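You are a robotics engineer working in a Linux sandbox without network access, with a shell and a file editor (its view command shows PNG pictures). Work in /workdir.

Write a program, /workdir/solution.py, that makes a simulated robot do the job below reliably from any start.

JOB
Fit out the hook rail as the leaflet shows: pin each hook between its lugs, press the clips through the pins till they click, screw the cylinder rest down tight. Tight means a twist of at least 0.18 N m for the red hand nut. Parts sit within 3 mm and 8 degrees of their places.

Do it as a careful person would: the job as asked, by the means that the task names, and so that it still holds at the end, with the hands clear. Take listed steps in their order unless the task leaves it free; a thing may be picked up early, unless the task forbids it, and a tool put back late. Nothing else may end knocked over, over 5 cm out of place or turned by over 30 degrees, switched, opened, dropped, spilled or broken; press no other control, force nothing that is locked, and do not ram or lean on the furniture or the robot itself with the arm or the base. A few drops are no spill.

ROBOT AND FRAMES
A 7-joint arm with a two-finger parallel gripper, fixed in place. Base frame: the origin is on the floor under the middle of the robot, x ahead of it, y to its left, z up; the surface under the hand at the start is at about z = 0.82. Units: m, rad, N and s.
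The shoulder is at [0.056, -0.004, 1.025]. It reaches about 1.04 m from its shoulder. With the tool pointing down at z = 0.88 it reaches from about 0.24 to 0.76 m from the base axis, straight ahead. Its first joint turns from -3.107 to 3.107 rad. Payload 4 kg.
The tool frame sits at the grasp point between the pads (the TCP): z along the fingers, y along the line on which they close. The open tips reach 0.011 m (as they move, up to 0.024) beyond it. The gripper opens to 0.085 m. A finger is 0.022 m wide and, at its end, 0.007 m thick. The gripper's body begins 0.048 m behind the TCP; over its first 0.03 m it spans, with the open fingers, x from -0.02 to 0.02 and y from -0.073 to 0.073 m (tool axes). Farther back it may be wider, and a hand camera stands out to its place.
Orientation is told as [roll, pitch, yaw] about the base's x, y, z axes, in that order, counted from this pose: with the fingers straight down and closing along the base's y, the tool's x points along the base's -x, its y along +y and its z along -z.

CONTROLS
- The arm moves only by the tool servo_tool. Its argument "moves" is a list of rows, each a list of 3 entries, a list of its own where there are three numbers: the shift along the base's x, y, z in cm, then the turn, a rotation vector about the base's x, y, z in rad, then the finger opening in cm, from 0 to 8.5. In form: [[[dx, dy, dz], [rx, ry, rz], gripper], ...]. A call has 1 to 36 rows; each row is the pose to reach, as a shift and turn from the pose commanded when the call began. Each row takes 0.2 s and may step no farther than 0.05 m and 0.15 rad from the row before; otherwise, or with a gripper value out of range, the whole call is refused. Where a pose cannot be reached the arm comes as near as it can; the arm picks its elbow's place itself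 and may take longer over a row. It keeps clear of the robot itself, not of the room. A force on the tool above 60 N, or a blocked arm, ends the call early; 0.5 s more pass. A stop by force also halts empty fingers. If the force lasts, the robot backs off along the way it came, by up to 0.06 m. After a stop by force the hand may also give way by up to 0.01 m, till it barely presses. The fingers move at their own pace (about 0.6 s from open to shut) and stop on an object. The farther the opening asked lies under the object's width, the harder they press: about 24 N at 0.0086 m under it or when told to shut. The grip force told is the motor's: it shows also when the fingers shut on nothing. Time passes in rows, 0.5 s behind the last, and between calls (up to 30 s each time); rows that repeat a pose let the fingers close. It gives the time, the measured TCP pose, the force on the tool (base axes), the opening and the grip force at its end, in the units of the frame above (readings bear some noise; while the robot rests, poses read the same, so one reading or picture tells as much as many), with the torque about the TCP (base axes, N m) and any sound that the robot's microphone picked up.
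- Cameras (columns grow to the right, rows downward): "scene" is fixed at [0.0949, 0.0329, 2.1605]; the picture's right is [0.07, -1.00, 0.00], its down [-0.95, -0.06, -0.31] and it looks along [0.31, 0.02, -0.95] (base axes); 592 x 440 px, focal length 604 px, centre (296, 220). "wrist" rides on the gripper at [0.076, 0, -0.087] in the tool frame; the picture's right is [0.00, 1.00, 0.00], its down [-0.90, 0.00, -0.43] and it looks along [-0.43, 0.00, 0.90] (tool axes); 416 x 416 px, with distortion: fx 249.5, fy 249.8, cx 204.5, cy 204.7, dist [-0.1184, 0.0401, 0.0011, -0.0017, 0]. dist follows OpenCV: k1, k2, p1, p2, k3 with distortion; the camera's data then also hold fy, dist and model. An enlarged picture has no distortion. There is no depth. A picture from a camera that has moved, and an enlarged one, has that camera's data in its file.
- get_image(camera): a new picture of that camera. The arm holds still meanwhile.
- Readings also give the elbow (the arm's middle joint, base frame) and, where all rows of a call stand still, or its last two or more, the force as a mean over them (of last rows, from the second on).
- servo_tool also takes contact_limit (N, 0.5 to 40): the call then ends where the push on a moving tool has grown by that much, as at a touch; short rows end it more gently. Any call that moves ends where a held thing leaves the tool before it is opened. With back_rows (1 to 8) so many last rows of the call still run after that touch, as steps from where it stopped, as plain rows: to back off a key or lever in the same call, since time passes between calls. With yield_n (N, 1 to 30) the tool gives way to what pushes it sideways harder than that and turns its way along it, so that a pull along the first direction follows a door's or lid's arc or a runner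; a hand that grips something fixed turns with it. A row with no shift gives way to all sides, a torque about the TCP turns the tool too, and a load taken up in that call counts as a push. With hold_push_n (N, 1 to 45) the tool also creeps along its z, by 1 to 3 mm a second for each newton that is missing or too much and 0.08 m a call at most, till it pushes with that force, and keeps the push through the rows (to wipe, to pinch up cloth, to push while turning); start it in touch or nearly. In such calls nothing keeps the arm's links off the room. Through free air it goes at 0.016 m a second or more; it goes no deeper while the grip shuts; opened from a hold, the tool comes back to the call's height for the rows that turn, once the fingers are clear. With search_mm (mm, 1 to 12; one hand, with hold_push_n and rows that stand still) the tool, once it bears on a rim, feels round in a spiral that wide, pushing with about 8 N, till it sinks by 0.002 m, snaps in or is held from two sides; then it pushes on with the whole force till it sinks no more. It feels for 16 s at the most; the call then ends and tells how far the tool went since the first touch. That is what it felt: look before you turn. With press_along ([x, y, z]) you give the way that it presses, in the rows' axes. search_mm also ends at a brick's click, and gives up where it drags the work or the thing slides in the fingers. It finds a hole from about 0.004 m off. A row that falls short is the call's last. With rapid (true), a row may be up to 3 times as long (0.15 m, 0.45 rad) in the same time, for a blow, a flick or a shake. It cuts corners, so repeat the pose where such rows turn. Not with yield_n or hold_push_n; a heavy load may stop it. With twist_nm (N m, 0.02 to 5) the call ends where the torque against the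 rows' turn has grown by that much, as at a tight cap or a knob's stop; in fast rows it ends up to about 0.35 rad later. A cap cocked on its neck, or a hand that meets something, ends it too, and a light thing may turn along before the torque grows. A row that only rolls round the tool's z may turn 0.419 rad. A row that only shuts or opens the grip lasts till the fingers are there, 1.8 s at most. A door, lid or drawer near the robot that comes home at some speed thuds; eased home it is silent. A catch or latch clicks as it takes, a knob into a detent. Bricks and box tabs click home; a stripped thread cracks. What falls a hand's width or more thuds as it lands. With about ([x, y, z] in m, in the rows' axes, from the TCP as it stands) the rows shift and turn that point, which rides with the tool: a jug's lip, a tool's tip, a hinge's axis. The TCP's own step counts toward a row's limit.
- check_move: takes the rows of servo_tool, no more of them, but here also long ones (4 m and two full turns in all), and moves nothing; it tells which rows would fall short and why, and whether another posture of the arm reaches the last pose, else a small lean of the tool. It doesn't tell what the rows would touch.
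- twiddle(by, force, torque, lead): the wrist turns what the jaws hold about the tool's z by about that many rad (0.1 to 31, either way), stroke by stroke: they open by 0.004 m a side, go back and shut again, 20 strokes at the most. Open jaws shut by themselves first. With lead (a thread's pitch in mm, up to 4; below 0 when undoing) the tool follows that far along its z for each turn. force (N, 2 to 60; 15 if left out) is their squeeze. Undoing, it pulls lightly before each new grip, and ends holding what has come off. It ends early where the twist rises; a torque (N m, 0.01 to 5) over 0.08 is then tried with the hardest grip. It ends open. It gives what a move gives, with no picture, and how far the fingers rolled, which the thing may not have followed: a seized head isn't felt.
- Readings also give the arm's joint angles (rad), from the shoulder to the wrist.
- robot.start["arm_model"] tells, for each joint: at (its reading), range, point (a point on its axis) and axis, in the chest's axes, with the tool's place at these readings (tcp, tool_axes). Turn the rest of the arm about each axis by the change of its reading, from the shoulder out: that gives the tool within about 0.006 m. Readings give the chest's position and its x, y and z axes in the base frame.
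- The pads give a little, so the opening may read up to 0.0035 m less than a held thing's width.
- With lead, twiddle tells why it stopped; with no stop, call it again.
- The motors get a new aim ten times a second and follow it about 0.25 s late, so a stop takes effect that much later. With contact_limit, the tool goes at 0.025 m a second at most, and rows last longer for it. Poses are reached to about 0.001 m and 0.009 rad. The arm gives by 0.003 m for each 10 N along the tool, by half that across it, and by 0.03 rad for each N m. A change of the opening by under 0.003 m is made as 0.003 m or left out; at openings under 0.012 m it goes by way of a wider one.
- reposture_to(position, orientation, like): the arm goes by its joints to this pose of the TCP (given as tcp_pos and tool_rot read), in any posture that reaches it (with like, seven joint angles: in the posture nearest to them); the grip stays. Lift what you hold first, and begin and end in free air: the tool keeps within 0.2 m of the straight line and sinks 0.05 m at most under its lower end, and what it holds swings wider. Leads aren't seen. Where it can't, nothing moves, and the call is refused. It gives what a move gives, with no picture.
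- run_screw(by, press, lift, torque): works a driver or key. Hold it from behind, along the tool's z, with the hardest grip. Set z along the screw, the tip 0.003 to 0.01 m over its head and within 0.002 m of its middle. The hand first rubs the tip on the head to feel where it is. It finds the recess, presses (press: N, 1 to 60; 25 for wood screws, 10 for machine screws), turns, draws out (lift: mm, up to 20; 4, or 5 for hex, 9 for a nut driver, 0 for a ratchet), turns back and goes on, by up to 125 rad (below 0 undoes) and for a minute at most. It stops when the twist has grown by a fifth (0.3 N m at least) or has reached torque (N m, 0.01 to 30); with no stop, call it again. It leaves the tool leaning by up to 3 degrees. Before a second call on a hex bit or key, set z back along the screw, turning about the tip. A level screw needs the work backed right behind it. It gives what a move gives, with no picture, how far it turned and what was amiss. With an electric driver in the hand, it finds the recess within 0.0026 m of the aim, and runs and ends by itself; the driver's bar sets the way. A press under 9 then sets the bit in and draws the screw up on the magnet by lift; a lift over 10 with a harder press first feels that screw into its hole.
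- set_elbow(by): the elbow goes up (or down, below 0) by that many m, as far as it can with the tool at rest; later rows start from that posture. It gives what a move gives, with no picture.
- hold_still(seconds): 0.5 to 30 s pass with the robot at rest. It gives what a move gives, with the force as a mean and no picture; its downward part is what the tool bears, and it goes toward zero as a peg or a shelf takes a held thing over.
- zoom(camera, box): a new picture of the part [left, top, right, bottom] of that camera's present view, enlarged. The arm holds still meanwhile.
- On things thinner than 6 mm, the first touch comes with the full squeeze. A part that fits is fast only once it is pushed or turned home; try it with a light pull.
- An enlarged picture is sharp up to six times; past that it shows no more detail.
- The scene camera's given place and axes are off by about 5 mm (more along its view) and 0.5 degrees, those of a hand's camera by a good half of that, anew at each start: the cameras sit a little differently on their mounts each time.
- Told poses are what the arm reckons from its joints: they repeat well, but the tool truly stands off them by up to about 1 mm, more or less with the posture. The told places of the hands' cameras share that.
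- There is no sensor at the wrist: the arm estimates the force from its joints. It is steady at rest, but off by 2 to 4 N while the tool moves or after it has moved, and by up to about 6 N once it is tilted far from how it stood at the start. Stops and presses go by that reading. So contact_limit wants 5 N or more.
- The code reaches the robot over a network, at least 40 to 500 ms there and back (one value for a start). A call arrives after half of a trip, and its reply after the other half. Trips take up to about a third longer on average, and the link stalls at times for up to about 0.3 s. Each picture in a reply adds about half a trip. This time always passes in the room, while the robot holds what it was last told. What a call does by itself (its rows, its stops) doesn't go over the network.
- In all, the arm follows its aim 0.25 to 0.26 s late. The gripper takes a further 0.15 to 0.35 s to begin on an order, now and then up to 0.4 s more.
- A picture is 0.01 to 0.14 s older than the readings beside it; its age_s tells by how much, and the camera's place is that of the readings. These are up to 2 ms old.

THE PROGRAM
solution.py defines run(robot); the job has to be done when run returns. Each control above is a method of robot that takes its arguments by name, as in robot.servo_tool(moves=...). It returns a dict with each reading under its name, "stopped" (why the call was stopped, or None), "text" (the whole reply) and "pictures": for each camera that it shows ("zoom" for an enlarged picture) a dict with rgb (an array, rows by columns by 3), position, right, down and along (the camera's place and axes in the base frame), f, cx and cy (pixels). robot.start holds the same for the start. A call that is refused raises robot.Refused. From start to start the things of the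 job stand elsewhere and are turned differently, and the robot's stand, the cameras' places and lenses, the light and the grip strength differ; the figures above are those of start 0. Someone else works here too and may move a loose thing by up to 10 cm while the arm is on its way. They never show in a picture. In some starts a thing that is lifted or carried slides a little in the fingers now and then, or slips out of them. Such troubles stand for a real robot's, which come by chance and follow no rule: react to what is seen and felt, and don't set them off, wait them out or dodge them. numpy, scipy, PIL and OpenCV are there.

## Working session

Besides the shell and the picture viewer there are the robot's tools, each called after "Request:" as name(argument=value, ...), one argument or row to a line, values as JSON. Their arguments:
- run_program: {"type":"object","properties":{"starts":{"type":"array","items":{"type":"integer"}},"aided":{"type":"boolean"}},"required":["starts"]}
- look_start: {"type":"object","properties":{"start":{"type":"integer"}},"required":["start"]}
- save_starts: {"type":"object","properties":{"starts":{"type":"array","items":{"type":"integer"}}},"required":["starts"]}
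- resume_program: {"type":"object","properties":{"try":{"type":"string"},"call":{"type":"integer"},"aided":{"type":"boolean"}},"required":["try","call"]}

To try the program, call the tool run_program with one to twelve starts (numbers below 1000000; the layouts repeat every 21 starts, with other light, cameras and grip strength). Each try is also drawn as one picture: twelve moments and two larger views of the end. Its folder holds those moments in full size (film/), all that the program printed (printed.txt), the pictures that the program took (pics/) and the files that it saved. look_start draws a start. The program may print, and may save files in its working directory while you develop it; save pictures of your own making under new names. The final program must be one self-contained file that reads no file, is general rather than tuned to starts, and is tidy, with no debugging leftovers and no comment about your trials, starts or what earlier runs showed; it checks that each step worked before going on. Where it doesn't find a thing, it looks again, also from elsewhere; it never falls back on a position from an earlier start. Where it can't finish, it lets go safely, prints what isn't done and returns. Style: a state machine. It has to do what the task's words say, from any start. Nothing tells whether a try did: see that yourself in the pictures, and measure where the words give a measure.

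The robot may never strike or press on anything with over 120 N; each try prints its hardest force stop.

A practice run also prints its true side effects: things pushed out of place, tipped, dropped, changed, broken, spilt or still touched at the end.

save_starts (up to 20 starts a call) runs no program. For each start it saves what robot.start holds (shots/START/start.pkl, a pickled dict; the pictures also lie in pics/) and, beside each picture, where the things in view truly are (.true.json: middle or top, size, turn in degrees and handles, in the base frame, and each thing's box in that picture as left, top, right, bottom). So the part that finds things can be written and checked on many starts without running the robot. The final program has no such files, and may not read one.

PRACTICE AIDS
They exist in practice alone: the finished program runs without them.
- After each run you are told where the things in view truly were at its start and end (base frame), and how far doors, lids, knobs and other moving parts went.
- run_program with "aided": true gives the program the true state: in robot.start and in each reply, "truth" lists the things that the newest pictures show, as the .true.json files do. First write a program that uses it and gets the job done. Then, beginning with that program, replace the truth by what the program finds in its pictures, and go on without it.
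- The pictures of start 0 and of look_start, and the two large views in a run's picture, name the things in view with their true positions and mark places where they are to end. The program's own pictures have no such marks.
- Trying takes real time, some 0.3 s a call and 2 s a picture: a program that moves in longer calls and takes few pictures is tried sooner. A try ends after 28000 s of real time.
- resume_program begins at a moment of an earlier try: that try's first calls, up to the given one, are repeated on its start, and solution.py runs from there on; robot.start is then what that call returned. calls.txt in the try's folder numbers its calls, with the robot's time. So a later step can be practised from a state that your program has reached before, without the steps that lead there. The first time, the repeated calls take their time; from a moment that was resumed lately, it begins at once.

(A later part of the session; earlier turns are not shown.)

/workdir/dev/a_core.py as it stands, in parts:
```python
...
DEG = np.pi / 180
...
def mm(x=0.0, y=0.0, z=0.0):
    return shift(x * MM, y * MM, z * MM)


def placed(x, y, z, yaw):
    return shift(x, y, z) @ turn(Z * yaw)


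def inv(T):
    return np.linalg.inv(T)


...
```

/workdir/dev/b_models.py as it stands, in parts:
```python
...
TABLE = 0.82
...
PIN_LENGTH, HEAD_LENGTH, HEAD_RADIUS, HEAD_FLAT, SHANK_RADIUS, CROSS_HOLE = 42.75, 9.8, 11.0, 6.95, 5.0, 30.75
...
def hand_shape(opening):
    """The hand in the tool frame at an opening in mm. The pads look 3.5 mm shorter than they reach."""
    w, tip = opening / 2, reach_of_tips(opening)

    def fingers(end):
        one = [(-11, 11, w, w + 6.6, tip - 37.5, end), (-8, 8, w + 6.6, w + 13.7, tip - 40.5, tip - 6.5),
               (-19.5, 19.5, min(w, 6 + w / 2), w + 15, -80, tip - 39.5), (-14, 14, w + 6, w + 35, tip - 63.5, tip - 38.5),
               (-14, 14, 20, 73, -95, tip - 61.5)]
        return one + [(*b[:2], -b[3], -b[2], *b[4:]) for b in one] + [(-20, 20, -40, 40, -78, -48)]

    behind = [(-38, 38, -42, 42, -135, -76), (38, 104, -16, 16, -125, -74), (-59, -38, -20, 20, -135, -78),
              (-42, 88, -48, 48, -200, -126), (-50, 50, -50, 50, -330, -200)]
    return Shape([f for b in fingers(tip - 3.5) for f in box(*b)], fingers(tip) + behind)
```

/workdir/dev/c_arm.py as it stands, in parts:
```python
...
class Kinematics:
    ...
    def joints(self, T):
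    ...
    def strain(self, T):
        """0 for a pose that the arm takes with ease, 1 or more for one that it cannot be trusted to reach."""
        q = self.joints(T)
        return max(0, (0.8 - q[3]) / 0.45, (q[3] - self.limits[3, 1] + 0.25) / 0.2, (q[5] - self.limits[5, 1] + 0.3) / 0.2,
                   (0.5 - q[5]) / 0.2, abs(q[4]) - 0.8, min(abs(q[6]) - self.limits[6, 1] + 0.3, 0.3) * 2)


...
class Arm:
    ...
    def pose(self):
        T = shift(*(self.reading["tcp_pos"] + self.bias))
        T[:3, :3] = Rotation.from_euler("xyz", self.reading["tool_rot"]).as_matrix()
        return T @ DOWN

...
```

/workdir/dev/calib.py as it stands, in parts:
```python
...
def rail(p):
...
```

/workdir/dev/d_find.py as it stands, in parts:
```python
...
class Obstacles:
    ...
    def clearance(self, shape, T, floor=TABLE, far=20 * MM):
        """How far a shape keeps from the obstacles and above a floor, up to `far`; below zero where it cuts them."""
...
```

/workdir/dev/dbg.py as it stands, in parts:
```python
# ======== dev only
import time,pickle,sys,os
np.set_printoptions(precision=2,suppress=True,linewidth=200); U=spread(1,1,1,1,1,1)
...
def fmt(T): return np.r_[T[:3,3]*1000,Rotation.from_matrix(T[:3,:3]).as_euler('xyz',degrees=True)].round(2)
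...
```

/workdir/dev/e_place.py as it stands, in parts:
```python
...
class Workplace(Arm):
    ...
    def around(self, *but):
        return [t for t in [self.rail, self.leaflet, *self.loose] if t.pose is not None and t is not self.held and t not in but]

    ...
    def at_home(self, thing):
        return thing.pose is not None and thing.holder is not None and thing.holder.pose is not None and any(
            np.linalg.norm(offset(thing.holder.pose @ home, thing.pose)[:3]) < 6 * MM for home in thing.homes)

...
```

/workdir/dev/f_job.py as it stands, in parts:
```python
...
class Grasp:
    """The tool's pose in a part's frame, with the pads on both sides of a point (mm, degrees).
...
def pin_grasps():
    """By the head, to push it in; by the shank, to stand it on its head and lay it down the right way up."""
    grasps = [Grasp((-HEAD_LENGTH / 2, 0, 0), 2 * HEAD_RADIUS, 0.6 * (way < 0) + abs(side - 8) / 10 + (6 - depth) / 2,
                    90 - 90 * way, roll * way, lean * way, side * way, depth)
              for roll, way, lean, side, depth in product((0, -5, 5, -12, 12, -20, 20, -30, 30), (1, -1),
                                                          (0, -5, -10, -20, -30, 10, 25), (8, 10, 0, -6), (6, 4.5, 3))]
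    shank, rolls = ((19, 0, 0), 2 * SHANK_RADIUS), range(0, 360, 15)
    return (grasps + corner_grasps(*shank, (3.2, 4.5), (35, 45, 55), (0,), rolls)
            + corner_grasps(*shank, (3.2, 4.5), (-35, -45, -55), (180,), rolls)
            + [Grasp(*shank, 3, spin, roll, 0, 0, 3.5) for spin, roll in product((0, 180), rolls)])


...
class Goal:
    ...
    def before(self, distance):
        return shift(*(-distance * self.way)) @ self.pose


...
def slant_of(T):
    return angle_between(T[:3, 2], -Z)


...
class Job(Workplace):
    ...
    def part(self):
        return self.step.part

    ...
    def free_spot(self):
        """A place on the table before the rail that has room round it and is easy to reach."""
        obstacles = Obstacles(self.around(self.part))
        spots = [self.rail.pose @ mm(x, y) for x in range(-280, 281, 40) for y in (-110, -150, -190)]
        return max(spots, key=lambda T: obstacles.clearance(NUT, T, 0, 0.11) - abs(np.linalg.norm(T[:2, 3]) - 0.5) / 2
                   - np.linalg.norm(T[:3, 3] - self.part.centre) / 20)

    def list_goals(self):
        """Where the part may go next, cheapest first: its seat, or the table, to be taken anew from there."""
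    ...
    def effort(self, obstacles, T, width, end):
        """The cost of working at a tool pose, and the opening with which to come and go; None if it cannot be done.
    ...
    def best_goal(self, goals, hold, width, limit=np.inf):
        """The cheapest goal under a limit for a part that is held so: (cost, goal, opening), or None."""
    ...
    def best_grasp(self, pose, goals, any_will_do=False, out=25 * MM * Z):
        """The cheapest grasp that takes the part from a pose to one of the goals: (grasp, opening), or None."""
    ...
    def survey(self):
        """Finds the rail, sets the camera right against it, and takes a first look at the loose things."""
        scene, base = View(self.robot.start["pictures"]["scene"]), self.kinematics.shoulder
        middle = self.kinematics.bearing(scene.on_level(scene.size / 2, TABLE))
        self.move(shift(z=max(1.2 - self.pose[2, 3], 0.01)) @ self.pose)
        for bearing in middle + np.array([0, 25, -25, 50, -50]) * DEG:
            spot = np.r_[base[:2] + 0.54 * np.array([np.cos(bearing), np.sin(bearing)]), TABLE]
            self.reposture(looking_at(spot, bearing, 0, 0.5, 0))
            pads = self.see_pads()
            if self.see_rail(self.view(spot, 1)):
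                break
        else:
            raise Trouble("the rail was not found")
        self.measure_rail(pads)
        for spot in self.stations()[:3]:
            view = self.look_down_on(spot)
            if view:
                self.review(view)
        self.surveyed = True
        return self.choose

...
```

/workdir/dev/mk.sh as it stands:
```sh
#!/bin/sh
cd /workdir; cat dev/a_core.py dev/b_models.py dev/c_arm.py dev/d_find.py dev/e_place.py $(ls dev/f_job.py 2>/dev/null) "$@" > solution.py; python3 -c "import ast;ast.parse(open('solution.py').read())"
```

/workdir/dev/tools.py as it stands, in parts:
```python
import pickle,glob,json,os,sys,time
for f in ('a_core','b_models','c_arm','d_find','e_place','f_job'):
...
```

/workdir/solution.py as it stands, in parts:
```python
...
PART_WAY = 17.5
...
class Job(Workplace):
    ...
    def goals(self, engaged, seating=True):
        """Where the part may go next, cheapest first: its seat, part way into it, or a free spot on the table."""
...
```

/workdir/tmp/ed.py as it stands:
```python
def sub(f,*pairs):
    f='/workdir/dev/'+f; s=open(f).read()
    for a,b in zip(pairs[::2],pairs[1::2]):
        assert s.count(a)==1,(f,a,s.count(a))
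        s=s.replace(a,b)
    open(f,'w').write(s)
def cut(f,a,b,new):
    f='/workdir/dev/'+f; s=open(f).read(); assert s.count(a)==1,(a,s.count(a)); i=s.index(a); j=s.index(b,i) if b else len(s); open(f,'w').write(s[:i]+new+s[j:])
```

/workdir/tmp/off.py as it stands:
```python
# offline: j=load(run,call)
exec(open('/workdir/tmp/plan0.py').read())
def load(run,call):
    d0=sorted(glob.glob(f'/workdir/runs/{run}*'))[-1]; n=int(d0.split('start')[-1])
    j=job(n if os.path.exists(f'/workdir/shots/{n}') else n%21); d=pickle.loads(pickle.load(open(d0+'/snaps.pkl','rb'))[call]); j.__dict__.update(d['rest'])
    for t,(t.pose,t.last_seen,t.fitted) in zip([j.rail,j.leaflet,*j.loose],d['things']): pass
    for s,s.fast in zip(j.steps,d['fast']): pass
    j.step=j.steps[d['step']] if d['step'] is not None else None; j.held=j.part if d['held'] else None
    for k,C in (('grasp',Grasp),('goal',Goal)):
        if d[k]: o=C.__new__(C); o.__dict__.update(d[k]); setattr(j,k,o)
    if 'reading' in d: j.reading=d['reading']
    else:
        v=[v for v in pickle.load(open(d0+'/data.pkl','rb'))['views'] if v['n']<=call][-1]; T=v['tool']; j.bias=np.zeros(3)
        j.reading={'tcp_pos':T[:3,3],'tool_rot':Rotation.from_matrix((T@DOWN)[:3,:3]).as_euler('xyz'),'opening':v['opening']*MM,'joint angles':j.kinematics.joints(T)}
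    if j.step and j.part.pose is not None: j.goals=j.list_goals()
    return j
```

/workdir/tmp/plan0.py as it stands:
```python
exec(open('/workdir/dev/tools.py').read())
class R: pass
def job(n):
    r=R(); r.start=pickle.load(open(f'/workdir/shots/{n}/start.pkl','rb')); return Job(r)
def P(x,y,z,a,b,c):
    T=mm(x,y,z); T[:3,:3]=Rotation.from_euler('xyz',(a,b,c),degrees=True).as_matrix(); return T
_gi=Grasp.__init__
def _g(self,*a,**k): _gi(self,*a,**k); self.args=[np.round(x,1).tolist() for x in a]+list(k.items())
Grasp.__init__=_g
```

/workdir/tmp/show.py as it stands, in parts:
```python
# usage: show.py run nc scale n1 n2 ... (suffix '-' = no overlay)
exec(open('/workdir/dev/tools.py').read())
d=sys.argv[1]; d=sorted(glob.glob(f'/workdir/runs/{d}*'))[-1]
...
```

```bash
cd /workdir && cat > tmp/t.py <<'EOF'
exec(open('/workdir/tmp/ed.py').read())
sub('f_job.py','''        spots = [self.rail.pose @ mm(x, y) for x in range(-280, 281, 40) for y in (-110, -150, -190)]
''','''        spots = [placed(*(self.rail.pose @ mm(x, y))[:2, 3], TABLE, 0) for x in range(-280, 281, 40) for y in (-110, -150, -190)]
''')
exec(open('/workdir/tmp/off.py').read())
j=load('026_start8',119)
ob=Obstacles(j.around(j.part)); G=j.goals[0]; F=j.goals[1]
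print(j.kinematics.upper,j.kinematics.fore,j.kinematics.hand)
for roll,lean,side,depth in product((-12,-10,-8,-5,5,8,10,12),(0,-3,-5),(10,),(3,)):
    g=Grasp((-HEAD_LENGTH / 2, 0, 0), 22,0,0,roll,lean,side,depth)
    T=G.pose@g.tool; H=hand_shape(22); E=G.before(G.run)@g.tool
    if j.kinematics.strain(T)<.9:print(g.args[3:],j.effort(ob,T,g.width,E),[float(round(Obstacles([t]).clearance(H,T)*1000,1)) for t in (j.rail,j.hooks[0])],[float(round(j.kinematics.strain(P),2)) for P in (T,T@mm(z=-40),E,mm(z=15)@E)],j.effort(ob,F.pose@g.tool,22,mm(z=25)@F.pose@g.tool))
EOF
python3 tmp/t.py | sed 's/np.float64//g' | head -30
```

```text
0.4208730687511379 0.3144068383480232 0.309500468497222
[0, 5, 0, 10, 3] None [3.2, 0.6] [0.38, 0.59, 1.07, 1.27] ((0.01952132778165056), 34)
[0, 5, -3, 10, 3] None [3.1, 3.6] [0.58, 0.86, 1.78, 1.78] ((0.03721331588390503), 34)
[0, 5, -5, 10, 3] None [3.0, 4.6] [0.73, 1.1, 1.78, 1.78] ((0.4045583789605144), 34)
[0, 8, 0, 10, 3] None [2.6, 0.6] [0.12, 0.27, 0.66, 0.77] ((0.44467640630210276), 34)
[0, 8, -3, 10, 3] None [2.5, 3.2] [0.29, 0.48, 0.95, 1.11] ((0.5067259406531222), 34)
[0, 8, -5, 10, 3] None [2.3, 4.5] [0.41, 0.64, 1.23, 1.52] ((1.1749849986965544), 29)
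[0, 10, 0, 10, 3] None [2.2, 0.6] [0.0, 0.08, 0.45, 0.55] ((1.1267878837867638), 29)
[0, 10, -3, 10, 3] ((1.1115982941387088), 34) [2.0, 3.2] [0.12, 0.27, 0.69, 0.81] ((1.1855861782746435), 29)
[0, 10, -5, 10, 3] None [1.9, 4.5] [0.24, 0.41, 0.89, 1.04] None
[0, 12, 0, 10, 3] None [1.8, 0.6] [0.0, 0.0, 0.27, 0.36] None
[0, 12, -3, 10, 3] ((1.1235506229777301), 34) [1.6, 3.2] [0.0, 0.09, 0.49, 0.58] None
[0, 12, -5, 10, 3] ((1.3628632911356915), 34) [1.5, 4.5] [0.08, 0.22, 0.65, 0.76] None
```

```bash
cd /workdir && cat > tmp/t.py <<'EOF'
exec(open('/workdir/tmp/ed.py').read())
sub('f_job.py','''product((0, -5, 5, -12, 12, -20, 20, -30, 30), (1, -1),
                                                          (0, -5, -10, -20, -30, 10, 25), (8, 10, 0, -6), (6, 4.5, 3))]''',
'''product((0, -5, 5, -10, 10, -14, 14, -20, 20, -30, 30), (1, -1),
                                                          (0, -3, -6, -12, -20, -30), (8, 10, 3), (6, 4.5, 3, 2))]''',
'''        self.surveyed = True
''','''        near, far = sorted(self.steps[1:5:3], key=lambda step: np.linalg.norm((self.rail.pose @ step.seat)[:2, 3]))
        if self.at_home(near.part) and not self.at_home(far.part):
            near.part.pose, far.part.pose = far.part.pose, near.part.pose
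        self.surveyed = True
''')
exec(open('/workdir/tmp/off.py').read())
j=load('026_start8',119)
def chain(j):
  for k in range(5):
    t=time.time(); j.goals=j.list_goals(); b=j.best_grasp(j.part.pose,j.goals)
    if not b: print('  none',round(time.time()-t,1)); return
    g,gap=b; c,goal,_=j.best_goal(j.goals,inv(g.tool),g.width)
    print('  ',g.args,'slant',round(slant_of(j.part.pose@g.tool)/DEG),round(slant_of(goal.pose@g.tool)/DEG),'goal',goal.cost,fmt(goal.pose).round(),round(time.time()-t,1),'s')
    j.part.pose=goal.pose
    if goal.final: return
chain(j)
for yaw in (0,90,180):
  print(yaw); j.part.pose=P(620,30-400*(yaw==90),830,170,8.2,yaw); j.blocks[0].pose=None; j.hooks[1].pose=None; chain(j)
EOF
python3 tmp/t.py
```

```text
   [[19, 0, 0], 10.0, 3, 180, 135, 0, 0, 3.5] slant 8 8 goal 30 [ 370. -230.  831.  136.    8.  -95.] 0.8 s
   [[19, 0, 0], 10.0, 3.0, 0, 225, 45, 6.5, 4.5] slant 53 45 goal 20 [ 369. -246.  830.    0.  -90.    0.] 0.7 s
   [[19, 0, 0], 10.0, 3.6, 0, 0, 55, 7.8, 3.2] slant 35 58 goal 10 [ 353. -255.  827.    0.    3.   30.] 4.0 s
   [[-4.9, 0.0, 0.0], 22.0, 2.2, 0, 10, -3, 10, 2] slant 10 10 goal 0.0 [ 725. -156.  898.   -0.    0. -135.] 1.1 s
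0
   [[19, 0, 0], 10.0, 3, 180, 165, 0, 0, 3.5] slant 10 10 goal 30 [ 351. -246.  831.  170.    8.    0.] 1.2 s
   [[19, 0, 0], 10.0, 3.6, 180, 165, -35, -7.8, 3.2] slant 43 55 goal 20 [ 369. -245.  830.   30.  -90.    0.] 1.2 s
   [[19, 0, 0], 10.0, 3.6, 0, 0, 55, 7.8, 3.2] slant 35 58 goal 10 [ 353. -255.  827.    0.    3.   30.] 4.7 s
   [[-4.9, 0.0, 0.0], 22.0, 2.2, 0, 10, -3, 10, 2] slant 10 10 goal 0.0 [ 725. -156.  898.   -0.    0. -135.] 1.1 s
90
  none 0.1
180
   [[19, 0, 0], 10.0, 3, 0, 195, 0, 0, 3.5] slant 10 10 goal 30 [ 381. -239.  831.  170.    8. -150.] 1.2 s
   [[19, 0, 0], 10.0, 3.6, 180, 165, -35, -7.8, 3.2] slant 43 55 goal 20 [ 369. -245.  830.   30.  -90.    0.] 1.2 s
   [[19, 0, 0], 10.0, 3.6, 0, 0, 55, 7.8, 3.2] slant 35 58 goal 10 [ 353. -255.  827.    0.    3.   30.] 4.5 s
   [[-4.9, 0.0, 0.0], 22.0, 2.2, 0, 10, -3, 10, 2] slant 10 10 goal 0.0 [ 725. -156.  898.   -0.    0. -135.] 0.9 s/workdir/tmp/t.py:22: UserWarning: Gimbal lock detected. Setting third angle to zero since it is not possible to uniquely determine all angles.
  chain(j)
/workdir/tmp/t.py:24: UserWarning: Gimbal lock detected. Setting third angle to zero since it is not possible to uniquely determine all angles.
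  print(yaw); j.part.pose=P(620,30-400*(yaw==90),830,170,8.2,yaw); j.blocks[0].pose=None; j.hooks[1].pose=None; chain(j)
```

```bash
cd /workdir && cat > tmp/t.py <<'EOF'
exec(open('/workdir/tmp/ed.py').read())
sub('b_models.py','(38, 104, -16, 16, -125, -74)','(38, 107, -18, 18, -127, -71)')
sub('dbg.py','import time,pickle,sys,os','import time,pickle,sys,os,warnings\nwarnings.filterwarnings("ignore",message="Gimbal")')
sub('tools.py','import pickle,glob,json,os,sys,time','import pickle,glob,json,os,sys,time,warnings\nwarnings.filterwarnings("ignore",message="Gimbal")')
EOF
python3 tmp/t.py; dev/mk.sh dev/dbg.py
```

```text
(no output)
```

Request:
run_program(
  starts=[1,2,3,4,5,8],
  aided=true,
)

```text
start 1: the program ran to its end; ended at 864 s after 441 calls; force stops 0; side effects: none; picture: runs/027_start1/film.png
truly, at the start (base frame, m): cylinder hook middle [0.039, 0.536, 0.873], turned -47.0 degrees; clevis pin middle [0.345, 0.259, 0.832], turned 104.0 degrees; hose hook middle [-0.005, 0.585, 0.865], turned -47.0 degrees; clevis pin middle [0.436, 0.216, 0.845], turned 59.0 degrees; cylinder rest middle [0.191, 0.396, 0.828], turned 110.0 degrees; hitch clip middle [0.476, 0.176, 0.852], turned -31.0 degrees; hitch clip middle [0.505, 0.223, 0.852], turned -31.0 degrees; red hand nut middle [0.364, 0.353, 0.83], turned -61.0 degrees; hook block middle [0.023, 0.566, 0.829], turned -47.0 degrees
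truly, at the end (base frame, m): cylinder hook middle [0.267, 0.534, 0.931], turned -44.0 degrees; clevis pin middle [0.418, 0.395, 0.901], turned 134.0 degrees; hose hook middle [0.415, 0.387, 0.923], turned -44.0 degrees; clevis pin middle [0.275, 0.539, 0.901], turned -43.0 degrees; cylinder rest middle [0.335, 0.456, 0.894], turned -46.0 degrees; hitch clip middle [0.293, 0.535, 0.91], turned -45.0 degrees; hitch clip middle [0.401, 0.398, 0.91], turned 135.0 degrees; red hand nut middle [0.257, 0.304, 0.833], turned 155.0 degrees; leaflet middle [0.515, 0.518, 0.953], turned -47.0 degrees; pin block middle [0.439, 0.22, 0.832], turned -31.0 degrees
Trouble: the arm stopped (stopped in row 5: the held thing left the tool).
Trouble: the cylinder rest stuck 7 mm before its seat.
Trouble: the arm did not get there (stopped in row 15: the held thing left the tool).
Trouble: the arm did not get there (it fell short).
Trouble: the arm did not get there (it fell short).
Trouble: the arm did not get there (it fell short).
Trouble: the arm did not get there (it fell short).
Trouble: the arm did not get there (it fell short).
Trouble: the arm did not get there (it fell short).
Trouble: the arm did not get there (it fell short).
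Trouble: the arm did not get there (it fell short).
Trouble: the arm did not get there (it fell short).
Trouble: the arm did not get there (it fell short).
Trouble: the arm did not get there (it fell short).
Trouble: the arm did not get there (it fell short).
Not done: hand nut.

start 2: the program ran to its end; ended at 368 s after 178 calls; force stops 0; side effects: none; picture: runs/027_start2/film.png
truly, at the start (base frame, m): cylinder hook middle [0.094, 0.512, 0.873], turned -83.0 degrees; clevis pin middle [0.448, 0.259, 0.83], turned 74.0 degrees; hose hook middle [0.088, 0.578, 0.865], turned -83.0 degrees; clevis pin middle [0.49, 0.155, 0.845], turned 25.0 degrees; cylinder rest middle [0.32, 0.387, 0.828], turned -80.0 degrees; hitch clip middle [0.501, 0.1, 0.852], turned -65.0 degrees; hitch clip middle [0.552, 0.124, 0.852], turned -65.0 degrees; red hand nut middle [0.388, 0.497, 0.83], turned 161.0 degrees; pin block middle [0.494, 0.157, 0.832], turned -65.0 degrees; leaflet middle [0.498, 0.613, 0.953], turned -52.0 degrees
truly, at the end (base frame, m): cylinder hook middle [0.302, 0.498, 0.931], turned -45.0 degrees; clevis pin middle [0.448, 0.259, 0.83], turned 74.0 degrees; hose hook middle [0.088, 0.578, 0.865], turned -83.0 degrees; clevis pin middle [0.31, 0.503, 0.901], turned -46.0 degrees; cylinder rest middle [0.32, 0.387, 0.828], turned -80.0 degrees; hitch clip middle [0.344, 0.481, 0.887], turned -94.0 degrees; hitch clip middle [0.552, 0.124, 0.852], turned -65.0 degrees; red hand nut middle [0.388, 0.497, 0.83], turned 161.0 degrees; hook block middle [0.099, 0.546, 0.829], turned -83.0 degrees; leaflet middle [0.498, 0.613, 0.953], turned -52.0 degrees
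Trouble: the left pin stuck 27 mm before its seat.
Trouble: the arm did not get there (it fell short).
Trouble: the arm did not get there (it fell short).
Trouble: the arm did not get there (it fell short).
Trouble: the arm did not get there (it fell short).
Trouble: the arm did not get there (it fell short).
Trouble: the arm did not get there (it fell short).
Trouble: the arm did not get there (it fell short).
Trouble: the arm did not get there (it fell short).
Trouble: the arm did not get there (it fell short).
Trouble: the arm did not get there (it fell short).
Trouble: the arm did not get there (it fell short).
Trouble: the arm did not get there (it fell short).
Trouble: the arm did not get there (it fell short).
Trouble: the arm did not get there (it fell short).
Trouble: the arm did not get there (it fell short).
Trouble: the arm did not get there (it fell short).
Trouble: the arm did not get there (it fell short).
Not done: left clip, hose hook, right pin, right clip, cylinder rest, hand nut.

start 3: the program ran to its end; ended at 1124 s after 564 calls; force stops 0; side effects: none; picture: runs/027_start3/film.png
truly, at the start (base frame, m): cylinder hook middle [0.511, 0.427, 0.873], turned -53.0 degrees; clevis pin middle [0.67, -0.085, 0.845], turned -30.0 degrees; hose hook middle [0.473, 0.48, 0.865], turned -53.0 degrees; clevis pin middle [0.642, -0.132, 0.845], turned -30.0 degrees; cylinder rest middle [0.475, 0.164, 0.828], turned 45.0 degrees; hitch clip middle [0.602, -0.173, 0.852], turned -120.0 degrees; hitch clip middle [0.651, -0.201, 0.852], turned -120.0 degrees; red hand nut middle [0.683, 0.179, 0.83], turned -61.0 degrees; pin block middle [0.645, -0.134, 0.832], turned -120.0 degrees
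truly, at the end (base frame, m): cylinder hook middle [0.616, 0.289, 0.931], turned -90.0 degrees; clevis pin middle [0.625, 0.287, 0.901], turned -88.0 degrees; hose hook middle [0.617, 0.081, 0.923], turned -90.0 degrees; clevis pin middle [0.625, 0.084, 0.901], turned 89.0 degrees; cylinder rest middle [0.609, 0.185, 0.894], turned -90.0 degrees; hitch clip middle [0.636, 0.272, 0.91], turned -90.0 degrees; hitch clip middle [0.615, 0.098, 0.91], turned 89.0 degrees; red hand nut middle [0.732, 0.264, 0.83], turned -59.0 degrees; leaflet middle [0.857, 0.228, 0.953], turned -92.0 degrees; hook block middle [0.498, 0.458, 0.829], turned -53.0 degrees; pin block middle [0.646, -0.133, 0.832], turned -120.0 degrees
Trouble: the left pin stuck 31 mm before its seat.
Trouble: the left pin stuck 30 mm before its seat.
Trouble: the left pin stuck 31 mm before its seat.
Trouble: the hand nut is no longer where it was.
Trouble: there is no way to take the hand nut.
Trouble: there is no way to take the hand nut.
Trouble: there is no way to take the hand nut.
Trouble: there is no way to take the hand nut.
Trouble: there is no way to take the hand nut.
Trouble: there is no way to take the hand nut.
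Trouble: there is no way to take the hand nut.
Trouble: there is no way to take the hand nut.
Trouble: there is no way to take the hand nut.
Trouble: there is no way to take the hand nut.
Trouble: there is no way to take the hand nut.
Trouble: the arm did not get there (it fell short).
Trouble: there is no way to take the hand nut.
Not done: hand nut.

start 4: the program ran to its end; ended at 1129 s after 491 calls; force stops 0; side effects: none; picture: runs/027_start4/film.png
truly, at the start (base frame, m): cylinder hook middle [0.671, 0.158, 0.873], turned -84.0 degrees; clevis pin middle [0.576, -0.196, 0.83], turned 92.0 degrees; hose hook middle [0.665, 0.224, 0.865], turned -84.0 degrees; clevis pin middle [0.554, -0.313, 0.845], turned -27.0 degrees; cylinder rest middle [0.563, -0.014, 0.828], turned -40.0 degrees; red hand nut middle [0.764, -0.331, 0.83], turned 38.0 degrees; hook block middle [0.676, 0.192, 0.829], turned -84.0 degrees
truly, at the end (base frame, m): cylinder hook middle [0.666, 0.039, 0.931], turned -90.0 degrees; clevis pin middle [0.675, 0.036, 0.901], turned -89.0 degrees; hose hook middle [0.668, -0.169, 0.923], turned -91.0 degrees; clevis pin middle [0.675, -0.166, 0.901], turned 89.0 degrees; cylinder rest middle [0.658, -0.064, 0.894], turned -90.0 degrees; hitch clip middle [0.686, 0.022, 0.91], turned -90.0 degrees; hitch clip middle [0.665, -0.152, 0.91], turned 89.0 degrees; red hand nut middle [0.675, -0.065, 0.9], turned 98.0 degrees; leaflet middle [0.876, 0.001, 0.953], turned -85.0 degrees; hook block middle [0.676, 0.192, 0.829], turned -84.0 degrees; pin block middle [0.558, -0.315, 0.832], turned -117.0 degrees
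Trouble: there is no way to take the left pin.
Trouble: the right pin stuck 31 mm before its seat.
Trouble: the cylinder rest is no longer where it was.
The hook rail is fitted out.

start 5: the program did not end by itself; ended at 39262 s after 43598 calls; force stops 0; side effects: none; picture: runs/027_start5/film.png
truly, at the start (base frame, m): cylinder hook middle [0.105, 0.562, 0.873], turned -55.0 degrees; clevis pin middle [0.543, 0.274, 0.845], turned 64.0 degrees; hose hook middle [0.069, 0.617, 0.865], turned -55.0 degrees; clevis pin middle [0.592, 0.25, 0.845], turned 64.0 degrees; cylinder rest middle [0.344, 0.429, 0.828], turned 65.0 degrees; hitch clip middle [0.636, 0.214, 0.852], turned -26.0 degrees; hitch clip middle [0.66, 0.265, 0.852], turned -26.0 degrees; red hand nut middle [0.541, 0.386, 0.83], turned 142.0 degrees; hook block middle [0.094, 0.594, 0.829], turned -55.0 degrees
truly, at the end (base frame, m): cylinder hook middle [0.302, 0.569, 0.931], turned -45.0 degrees; clevis pin middle [0.31, 0.574, 0.901], turned -44.0 degrees; hose hook middle [0.069, 0.617, 0.865], turned -55.0 degrees; clevis pin middle [0.592, 0.25, 0.845], turned 64.0 degrees; cylinder rest middle [0.344, 0.429, 0.828], turned 65.0 degrees; hitch clip middle [0.328, 0.571, 0.91], turned -45.0 degrees; hitch clip middle [0.66, 0.265, 0.852], turned -26.0 degrees; red hand nut middle [0.541, 0.386, 0.83], turned 142.0 degrees; pin block middle [0.594, 0.254, 0.832], turned -26.0 degrees; leaflet middle [0.559, 0.602, 0.953], turned -40.0 degrees; hook block middle [0.094, 0.594, 0.829], turned -55.0 degrees

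start 8: the program ran to its end; ended at 745 s after 369 calls; force stops 0; side effects: none; picture: runs/027_start8/film.png
truly, at the start (base frame, m): cylinder hook middle [0.652, 0.019, 0.873], turned -134.0 degrees; clevis pin middle [0.471, -0.434, 0.827], turned -96.0 degrees; hose hook middle [0.699, 0.066, 0.865], turned -134.0 degrees; clevis pin middle [0.35, -0.432, 0.845], turned -82.0 degrees; cylinder rest middle [0.585, -0.116, 0.828], turned -145.0 degrees; red hand nut middle [0.502, -0.174, 0.83], turned 78.0 degrees; hook block middle [0.681, 0.037, 0.829], turned -134.0 degrees
truly, at the end (base frame, m): cylinder hook middle [0.711, -0.158, 0.931], turned -136.0 degrees; clevis pin middle [0.367, -0.248, 0.828], turned 0.0 degrees; hose hook middle [0.699, 0.066, 0.865], turned -134.0 degrees; clevis pin middle [0.35, -0.432, 0.845], turned -82.0 degrees; cylinder rest middle [0.585, -0.116, 0.828], turned -145.0 degrees; hitch clip middle [0.293, -0.427, 0.852], turned -172.0 degrees; hitch clip middle [0.302, -0.482, 0.852], turned -172.0 degrees; red hand nut middle [0.502, -0.174, 0.83], turned 78.0 degrees; leaflet middle [0.851, -0.315, 0.953], turned -128.0 degrees; hook block middle [0.681, 0.037, 0.829], turned -134.0 degrees
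Trouble: there is no way to take the left pin.
Trouble: the arm did not get there (stopped in row 3: the held thing left the tool).
Trouble: the arm did not get there (stopped in row 8: the held thing left the tool).
Not done: left pin, left clip, hose hook, right pin, right clip, cylinder rest, hand nut.
```

```bash
cd /workdir; du -sh runs/027_start5; df -h /workdir | tail -1; wc -l runs/027_start5/log.txt; grep -v "  fit " runs/027_start5/log.txt | sed 's/  */ /g' | awk -F'[][]' '$2>=150 && $2<=215' | cut -c1-150 | head -40; tail -8 runs/027_start5/log.txt | cut -c1-150
```

```text
23M	runs/027_start5
/dev/vda        252G  2.6G   79G   4% /
43614 runs/027_start5/log.txt
[151] call servo_tool {} stop: None {'out of reach, approached as far as the arm can': 'row 12 (row 12: joint 6, 7 at its end (1 is at the shoulder); 
[152] call servo_tool {} stop: None {'out of reach, approached as far as the arm can': 'row 1 (row 1: joint 6, 7 at its end (1 is at the shoulder); sh
[153] call servo_tool {} stop: None {'out of reach, approached as far as the arm can': 'row 1 (row 1: joint 6, 7 at its end (1 is at the shoulder); sh
[154] call servo_tool {} stop: None {'out of reach, approached as far as the arm can': 'row 1 (row 1: joint 6, 7 at its end (1 is at the shoulder); sh
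[155] call servo_tool {} stop: None {'out of reach, approached as far as the arm can': 'row 1 (row 1: joint 6, 7 at its end (1 is at the shoulder); sh
[156] call servo_tool {} stop: None {'out of reach, approached as far as the arm can': 'row 1 (row 1: joint 6, 7 at its end (1 is at the shoulder); sh
[157] call servo_tool {} stop: None {'out of reach, approached as far as the arm can': 'row 1 (row 1: joint 6, 7 at its end (1 is at the shoulder); sh
[158] call servo_tool {} stop: None {'out of reach, approached as far as the arm can': 'row 1 (row 1: joint 6, 7 at its end (1 is at the shoulder); sh
[159] call servo_tool {} stop: None {'out of reach, approached as far as the arm can': 'row 1 (row 1: joint 6, 7 at its end (1 is at the shoulder); sh
[160] call servo_tool {} stop: None {'out of reach, approached as far as the arm can': 'row 1 (row 1: joint 6, 7 at its end (1 is at the shoulder); sh
[161] call servo_tool {} stop: None {'out of reach, approached as far as the arm can': 'row 1 (row 1: joint 6, 7 at its end (1 is at the shoulder); sh
[162] call servo_tool {} stop: None {'out of reach, approached as far as the arm can': 'row 1 (row 1: joint 6, 7 at its end (1 is at the shoulder); sh
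[163] call servo_tool {} stop: None {'out of reach, approached as far as the arm can': 'row 1 (row 1: joint 6, 7 at its end (1 is at the shoulder); sh
[164] call servo_tool {} stop: None {'out of reach, approached as far as the arm can': 'row 1 (row 1: joint 6, 7 at its end (1 is at the shoulder); sh
[165] call servo_tool {} stop: None {'out of reach, approached as far as the arm can': 'row 1 (row 1: joint 6, 7 at its end (1 is at the shoulder); sh
[166] call servo_tool {} stop: None {'out of reach, approached as far as the arm can': 'row 1 (row 1: joint 6, 7 at its end (1 is at the shoulder); sh
[167] call servo_tool {} stop: None {'out of reach, approached as far as the arm can': 'row 1 (row 1: joint 6, 7 at its end (1 is at the shoulder); sh
[168] call servo_tool {} stop: None {'out of reach, approached as far as the arm can': 'row 1 (row 1: joint 6, 7 at its end (1 is at the shoulder); sh
[169] call servo_tool {} stop: None {'out of reach, approached as far as the arm can': 'row 1 (row 1: joint 6, 7 at its end (1 is at the shoulder); sh
[170] call servo_tool {} stop: None {'out of reach, approached as far as the arm can': 'row 1 (row 1: joint 6, 7 at its end (1 is at the shoulder); sh
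[171] call servo_tool {} stop: None {'out of reach, approached as far as the arm can': 'row 1 (row 1: joint 6, 7 at its end (1 is at the shoulder); sh
[172] call servo_tool {} stop: None {'out of reach, approached as far as the arm can': 'row 1 (row 1: joint 6, 7 at its end (1 is at the shoulder); sh
[173] call servo_tool {} stop: None {'out of reach, approached as far as the arm can': 'row 1 (row 1: joint 6, 7 at its end (1 is at the shoulder); sh
[174] call servo_tool {} stop: None {'out of reach, approached as far as the arm can': 'row 1 (row 1: joint 6, 7 at its end (1 is at the shoulder); sh
[175] call servo_tool {} stop: None {'out of reach, approached as far as the arm can': 'row 1 (row 1: joint 6, 7 at its end (1 is at the shoulder); sh
[176] call servo_tool {} stop: None {'out of reach, approached as far as the arm can': 'row 1 (row 1: joint 6, 7 at its end (1 is at the shoulder); sh
[177] call servo_tool {} stop: None {'out of reach, approached as far as the arm can': 'row 1 (row 1: joint 6, 7 at its end (1 is at the shoulder); sh
[178] call servo_tool {} stop: None {'out of reach, approached as far as the arm can': 'row 1 (row 1: joint 6, 7 at its end (1 is at the shoulder); sh
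[179] call servo_tool {} stop: None {'out of reach, approached as far as the arm can': 'row 1 (row 1: joint 6, 7 at its end (1 is at the shoulder); sh
[180] call servo_tool {} stop: None {'out of reach, approached as far as the arm can': 'row 1 (row 1: joint 6, 7 at its end (1 is at the shoulder); sh
[181] call servo_tool {} stop: None {'out of reach, approached as far as the arm can': 'row 1 (row 1: joint 6, 7 at its end (1 is at the shoulder); sh
[182] call servo_tool {} stop: None {'out of reach, approached as far as the arm can': 'row 1 (row 1: joint 6, 7 at its end (1 is at the shoulder); sh
[183] call servo_tool {} stop: None {'out of reach, approached as far as the arm can': 'row 1 (row 1: joint 6, 7 at its end (1 is at the shoulder); sh
[184] call servo_tool {} stop: None {'out of reach, approached as far as the arm can': 'row 1 (row 1: joint 6, 7 at its end (1 is at the shoulder); sh
[185] call servo_tool {} stop: None {'out of reach, approached as far as the arm can': 'row 1 (row 1: joint 6, 7 at its end (1 is at the shoulder); sh
[186] call servo_tool {} stop: None {'out of reach, approached as far as the arm can': 'row 1 (row 1: joint 6, 7 at its end (1 is at the shoulder); sh
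[187] call servo_tool {} stop: None {'out of reach, approached as far as the arm can': 'row 1 (row 1: joint 6, 7 at its end (1 is at the shoulder); sh
[188] call servo_tool {} stop: None {'out of reach, approached as far as the arm can': 'row 1 (row 1: joint 6, 7 at its end (1 is at the shoulder); sh
[189] call servo_tool {} stop: None {'out of reach, approached as far as the arm can': 'row 1 (row 1: joint 6, 7 at its end (1 is at the shoulder); sh
[190] call servo_tool {} stop: None {'out of reach, approached as far as the arm can': 'row 1 (row 1: joint 6, 7 at its end (1 is at the shoulder); sh
[43591]   call servo_tool {} stop: None {'out of reach, approached as far as the arm can': 'row 1 (row 1: joint 6, 7 at its end (1 is at the shoulder)
[43592]   call servo_tool {} stop: None {'out of reach, approached as far as the arm can': 'row 1 (row 1: joint 6, 7 at its end (1 is at the shoulder)
[43593]   call servo_tool {} stop: None {'out of reach, approached as far as the arm can': 'row 1 (row 1: joint 6, 7 at its end (1 is at the shoulder)
[43594]   call servo_tool {} stop: None {'out of reach, approached as far as the arm can': 'row 1 (row 1: joint 6, 7 at its end (1 is at the shoulder)
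[43595]   call servo_tool {} stop: None {'out of reach, approached as far as the arm can': 'row 1 (row 1: joint 6, 7 at its end (1 is at the shoulder)
[43596]   call servo_tool {} stop: None {'out of reach, approached as far as the arm can': 'row 1 (row 1: joint 6, 7 at its end (1 is at the shoulder)
[43597]   call servo_tool {} stop: None {'out of reach, approached as far as the arm can': 'row 1 (row 1: joint 6, 7 at its end (1 is at the shoulder)
[43598]   call servo_tool {} stop: None {'out of reach, approached as far as the arm can': 'row 1 (row 1: joint 6, 7 at its end (1 is at the shoulder)
```

```bash
cd /workdir; for s in 1 2 3 5 8; do echo "#### $s"; grep -m2 -n "out of reach" runs/027_start$s/log.txt | sed 's/  */ /g' | cut -c1-520; done; head -c 20000 runs/027_start5/log.txt | grep -v "  fit " | sed 's/  */ /g' | awk -F'[][]' '$2>=125 && $2<=151' | cut -c1-130 | head -14
```

```text
#### 1
524:[428] call servo_tool {} stop: None {'out of reach, approached as far as the arm can': "row 6 (row 6: the arm would meet the robot's body; short by 0.042 m and 0.07 rad)"} F [ 1.4 -0.1 -1.4] M [ 0.01 0.3 -0.05] w 84.8
528:[429] call servo_tool {} stop: None {'out of reach, approached as far as the arm can': "row 1 (row 1: the arm would meet the robot's body; short by 0.033 m and 0.07 rad)"} F [ 1.1 -0.5 -1.5] M [0.1 0.35 0.14] w 84.8
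#### 2
210:[161] call servo_tool {} stop: None {'out of reach, approached as far as the arm can': "row 6 (row 6: the arm would meet the robot's body; short by 0.011 m and 0.035 rad)"} F [-0.2 -0.9 1.5] M [-0.15 0.05 0.04] w 85.1
211:[162] call servo_tool {} stop: None {'out of reach, approached as far as the arm can': "row 1 (row 1: the arm would meet the robot's body; short by 0.01 m and 0.035 rad)"} F [-0.4 -0.7 1.6] M [-0.16 0.02 0.07] w 85.1
#### 3
652:[544] call servo_tool {} stop: None {'out of reach, approached as far as the arm can': 'row 9 (row 9: joint 6, 7 at its end (1 is at the shoulder); short by 0.002 m and 0.14 rad)'} F [-0.9 0.1 2.3] M [-0.04 -0.15 0.18] w 85.2
653:[545] call servo_tool {} stop: None {'out of reach, approached as far as the arm can': 'row 1 (row 1: joint 6, 7 at its end (1 is at the shoulder); short by 0.001 m and 0.07 rad)'} F [-0.8 -0.5 0.9] M [-0.1 -0.13 0.13] w 85.2
#### 5
167:[151] call servo_tool {} stop: None {'out of reach, approached as far as the arm can': 'row 12 (row 12: joint 6, 7 at its end (1 is at the shoulder); short by 0.002 m and 0.157 rad)'} F [1.1 1.8 1.5] M [-0.41 0.14 -0.23] w 85.1
168:[152] call servo_tool {} stop: None {'out of reach, approached as far as the arm can': 'row 1 (row 1: joint 6, 7 at its end (1 is at the shoulder); short by 0.001 m and 0.122 rad)'} F [1. 1.4 2. ] M [-0.45 0.12 -0.16] w 85.1
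#### 8
[125] == carry left clip t 262
[126] hold change (tool axes) [ 0.07 0.19 0.03 0.42 0.32 -0.08] w 21.3 grip 43.5 q 0.64
[130] hold change (tool axes) [-0.5 -0.39 0.51 -0.65 -0.06 -0.17] w 21.3 grip 43.8 q 0.71
[130] == set_down left clip t 269
[132] call servo_tool {'contact_limit': 5} stop: None {} F [1.26 0.22 5.75] M [-0.24 0.3 0.01] w 21.3
[132] part vs goal [ 0.22 0.48 -0.06 0.15 -0.09 -0.04]
[132] == press left clip t 276
[133] call servo_tool {} stop: None {} F [ 1.4 0.24 10.61] M [-0.25 0.3 -0.04] w 21.3
[134] call servo_tool {} stop: None {} F [ 0.03 -0.4 13.27] M [-0.3 0.42 -0.03] w 21.3
[135] call servo_tool {} stop: None {} F [ 0.85 0.49 14.41] M [-0.33 0.39 -0.01] w 21.3
[136] call servo_tool {} stop: None {'heard': 'snap'} F [ 0.07 -0.08 15.59] M [-0.23 0.36 -0.02] w 21.3
[137] call servo_tool {} stop: None {} F [0.68 0.13 5.61] M [-0.15 0.27 -0.07] w 21.3
[139] == check left clip t 288
[151] call servo_tool {} stop: None {'out of reach, approached as far as the arm can': 'row 12 (row 12: joint 6, 7 at its end (1 i
```

```bash
cd /workdir && cat > tmp/t.py <<'EOF'
exec(open('/workdir/tmp/off.py').read())
for run,c0 in (('027_start1',428),('027_start2',161),('027_start3',544),('027_start5',149)):
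    S=pickle.load(open(f'/workdir/runs/{run}/snaps.pkl','rb')); ks=sorted(S)
    for c in [k for k in ks if k<c0][-1:]+[k for k in ks if k>=c0][:1]:
        j=load(run,c); print(run,c,pickle.loads(S[c])['state'],fmt(j.pose).round(),np.array(j.reading['joint angles']),j.kinematics.joints(j.pose),round(j.kinematics.strain(j.pose),2))
print(j.kinematics.limits.T)
EOF
python3 tmp/t.py; cat > tmp/lg.sh <<'EOF'
#!/bin/sh
# lg.sh RUN FROM TO [width]
d=$(ls -d /workdir/runs/$1 | tail -1); head -3000 $d/log.txt | grep -v "${V:-  fit \|== judge\|== check\|== set_down\|== carry\|== pick\|== recover}" | awk -F'[][]' -v a=$2 -v b=$3 '$2>=a && $2<=b' | sed 's/  */ /g; s/(tool axes) //; s/call servo_tool //; s/contact_limit/cl/; s/stop: None {} //; s/np.float64//g; s/ M \[[^]]*\]//' | cut -c1-${4:-130}
EOF
tmp/lg.sh 027_start2 70 162
```

```text
027_start1 386 find [253. 343. 916. 180.  -0. -20.] [ 0.89  0.37 -0.22  1.87  0.1   0.91 -1.51] [ 1.07  0.35  0.    1.89  0.    0.9  -1.43] 0
027_start1 428 recover [ -47.  449. 1116. -180.  -40.   85.] [ 0.6   0.36 -1.79  1.9   1.05  1.03 -1.27] [ 2.04 -0.05  0.    1.92  0.54  0.72 -0.86] 0
027_start2 150 find [ 327.  501. 1023. -180.    9.  105.] [1.14 0.77 0.01 0.8  0.1  1.7  0.71] [1.14 0.77 0.   0.79 0.1  1.71 0.7 ] 0.03
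027_start2 162 recover [   0.  388. 1137.  180.  -16.   98.] [ 2.92 -0.09  1.11  1.64  0.11  1.27 -0.1 ] [ 1.73 -0.    0.    1.61  0.    1.26 -0.02] 0
027_start3 536 judge [682. 262. 936. 180. -16.   1.] [ 0.67  0.81  0.5   1.08 -0.3   1.06 -0.22] [ 0.46  0.79  0.    1.05  0.13  1.05 -0.48] 0
027_start3 545 recover [ 633.  204.  981.  180.    0. -132.] [-0.01  1.3  -1.97  0.88  1.61  2.04  3.06] [ 0.35  0.79  0.    0.89 -0.    1.47 -2.66] 0
027_start5 139 check [ 338.  560.  968. -180.    7.  -45.] [ 1.19  0.81  0.34  0.92 -0.38  1.43 -1.69] [ 1.05  0.79  0.    0.93 -0.13  1.39 -1.82] 0
[[-3.05 -2.2  -3.05  0.03 -3.05 -2.04 -3.05]
 [ 3.05  2.2   3.05  2.53  3.05  2.04  3.05]]
[76] hold change [-0.86 -0.49 0.44 1.1 -0.04 -0.57] w 21.7 grip 29.6 q 0.7
[82] hold change [-0.19 -0.05 0.01 -0.12 3.24 0.34] w 21.7 grip 29.1 q 0.79
[89] {'cl': 10} stop: row 20: touch {} F [-1. -0.3 -1.3] w 21.7
[89] part vs goal [-26.74 0.13 0.43 -0.15 0.36 0.49]
[90] !! TROUBLE the left pin stuck 27 mm before its seat
[92] hold change [-0.32 -0.06 -0.04 -0.05 0.78 1.36] w 22.0 grip 29.9 q 0.79
[94] hold change [-0.13 0.02 0.14 -0.19 0.02 0.02] w 22.0 grip 30.4 q 0.79
[97] {'cl': 10} F [-6.21 5.23 -1.52] w 22.0
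[97] part vs goal [ 1.52 -0.54 -0.32 -0.04 0.26 0.1 ]
[107] seat miss [-0.32 -0.11 0.22 -2.93 0.32 0.01] fitted True
[107] == find left clip t 234
[113] seat miss [491.27 95.62 827.84 -2.08 -0.51 -65.71] fitted False
[113] grasp [[0.0, 9.4, 37.8], 21.3, 0.1, 180, 0, -7, 8, 15] gap 33 slant 7 0.0 s
[121] hold change [-0.08 0.09 0.38 0.49 -0.47 -0.67] w 21.3 grip 29.9 q 0.65
[125] hold change [-1.07 -0.19 -0.64 1.53 1.15 0.2 ] w 20.3 grip 29.2 q 0.53
[132] {'cl': 5} F [-0.43 -0.82 5.59] w 20.3
[132] part vs goal [-0.29 0.7 -0.8 0.18 0.25 -0.09]
[132] == press left clip t 288
[133] {} F [-1.15 -2.05 11.55] w 20.3
[134] {} F [-0.79 -1.54 13.74] w 20.3
[135] {} F [-2.06 -1.89 16.71] w 20.3
[136] {} F [-1.46 -1.9 17.65] w 19.9
[137] {} F [-0.74 -1.51 18.04] w 19.9
[138] {} F [-0.58 -2.43 20.81] w 19.9
[139] {} F [-0.96 -2.11 23.5 ] w 19.9
[140] {} F [-1.06 -2.07 25.18] w 19.9
[141] {} F [0.06 0.31 6.98] w 19.9
[150] == find left clip t 318
[161] {} stop: None {'out of reach, approached as far as the arm can': "row 6 (row 6: the arm would meet the robot's body; short b
[162] {} stop: None {'out of reach, approached as far as the arm can': "row 1 (row 1: the arm would meet the robot's body; short b
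[162] !! TROUBLE the arm did not get there (it fell short)
[162] == find left clip t 351
```

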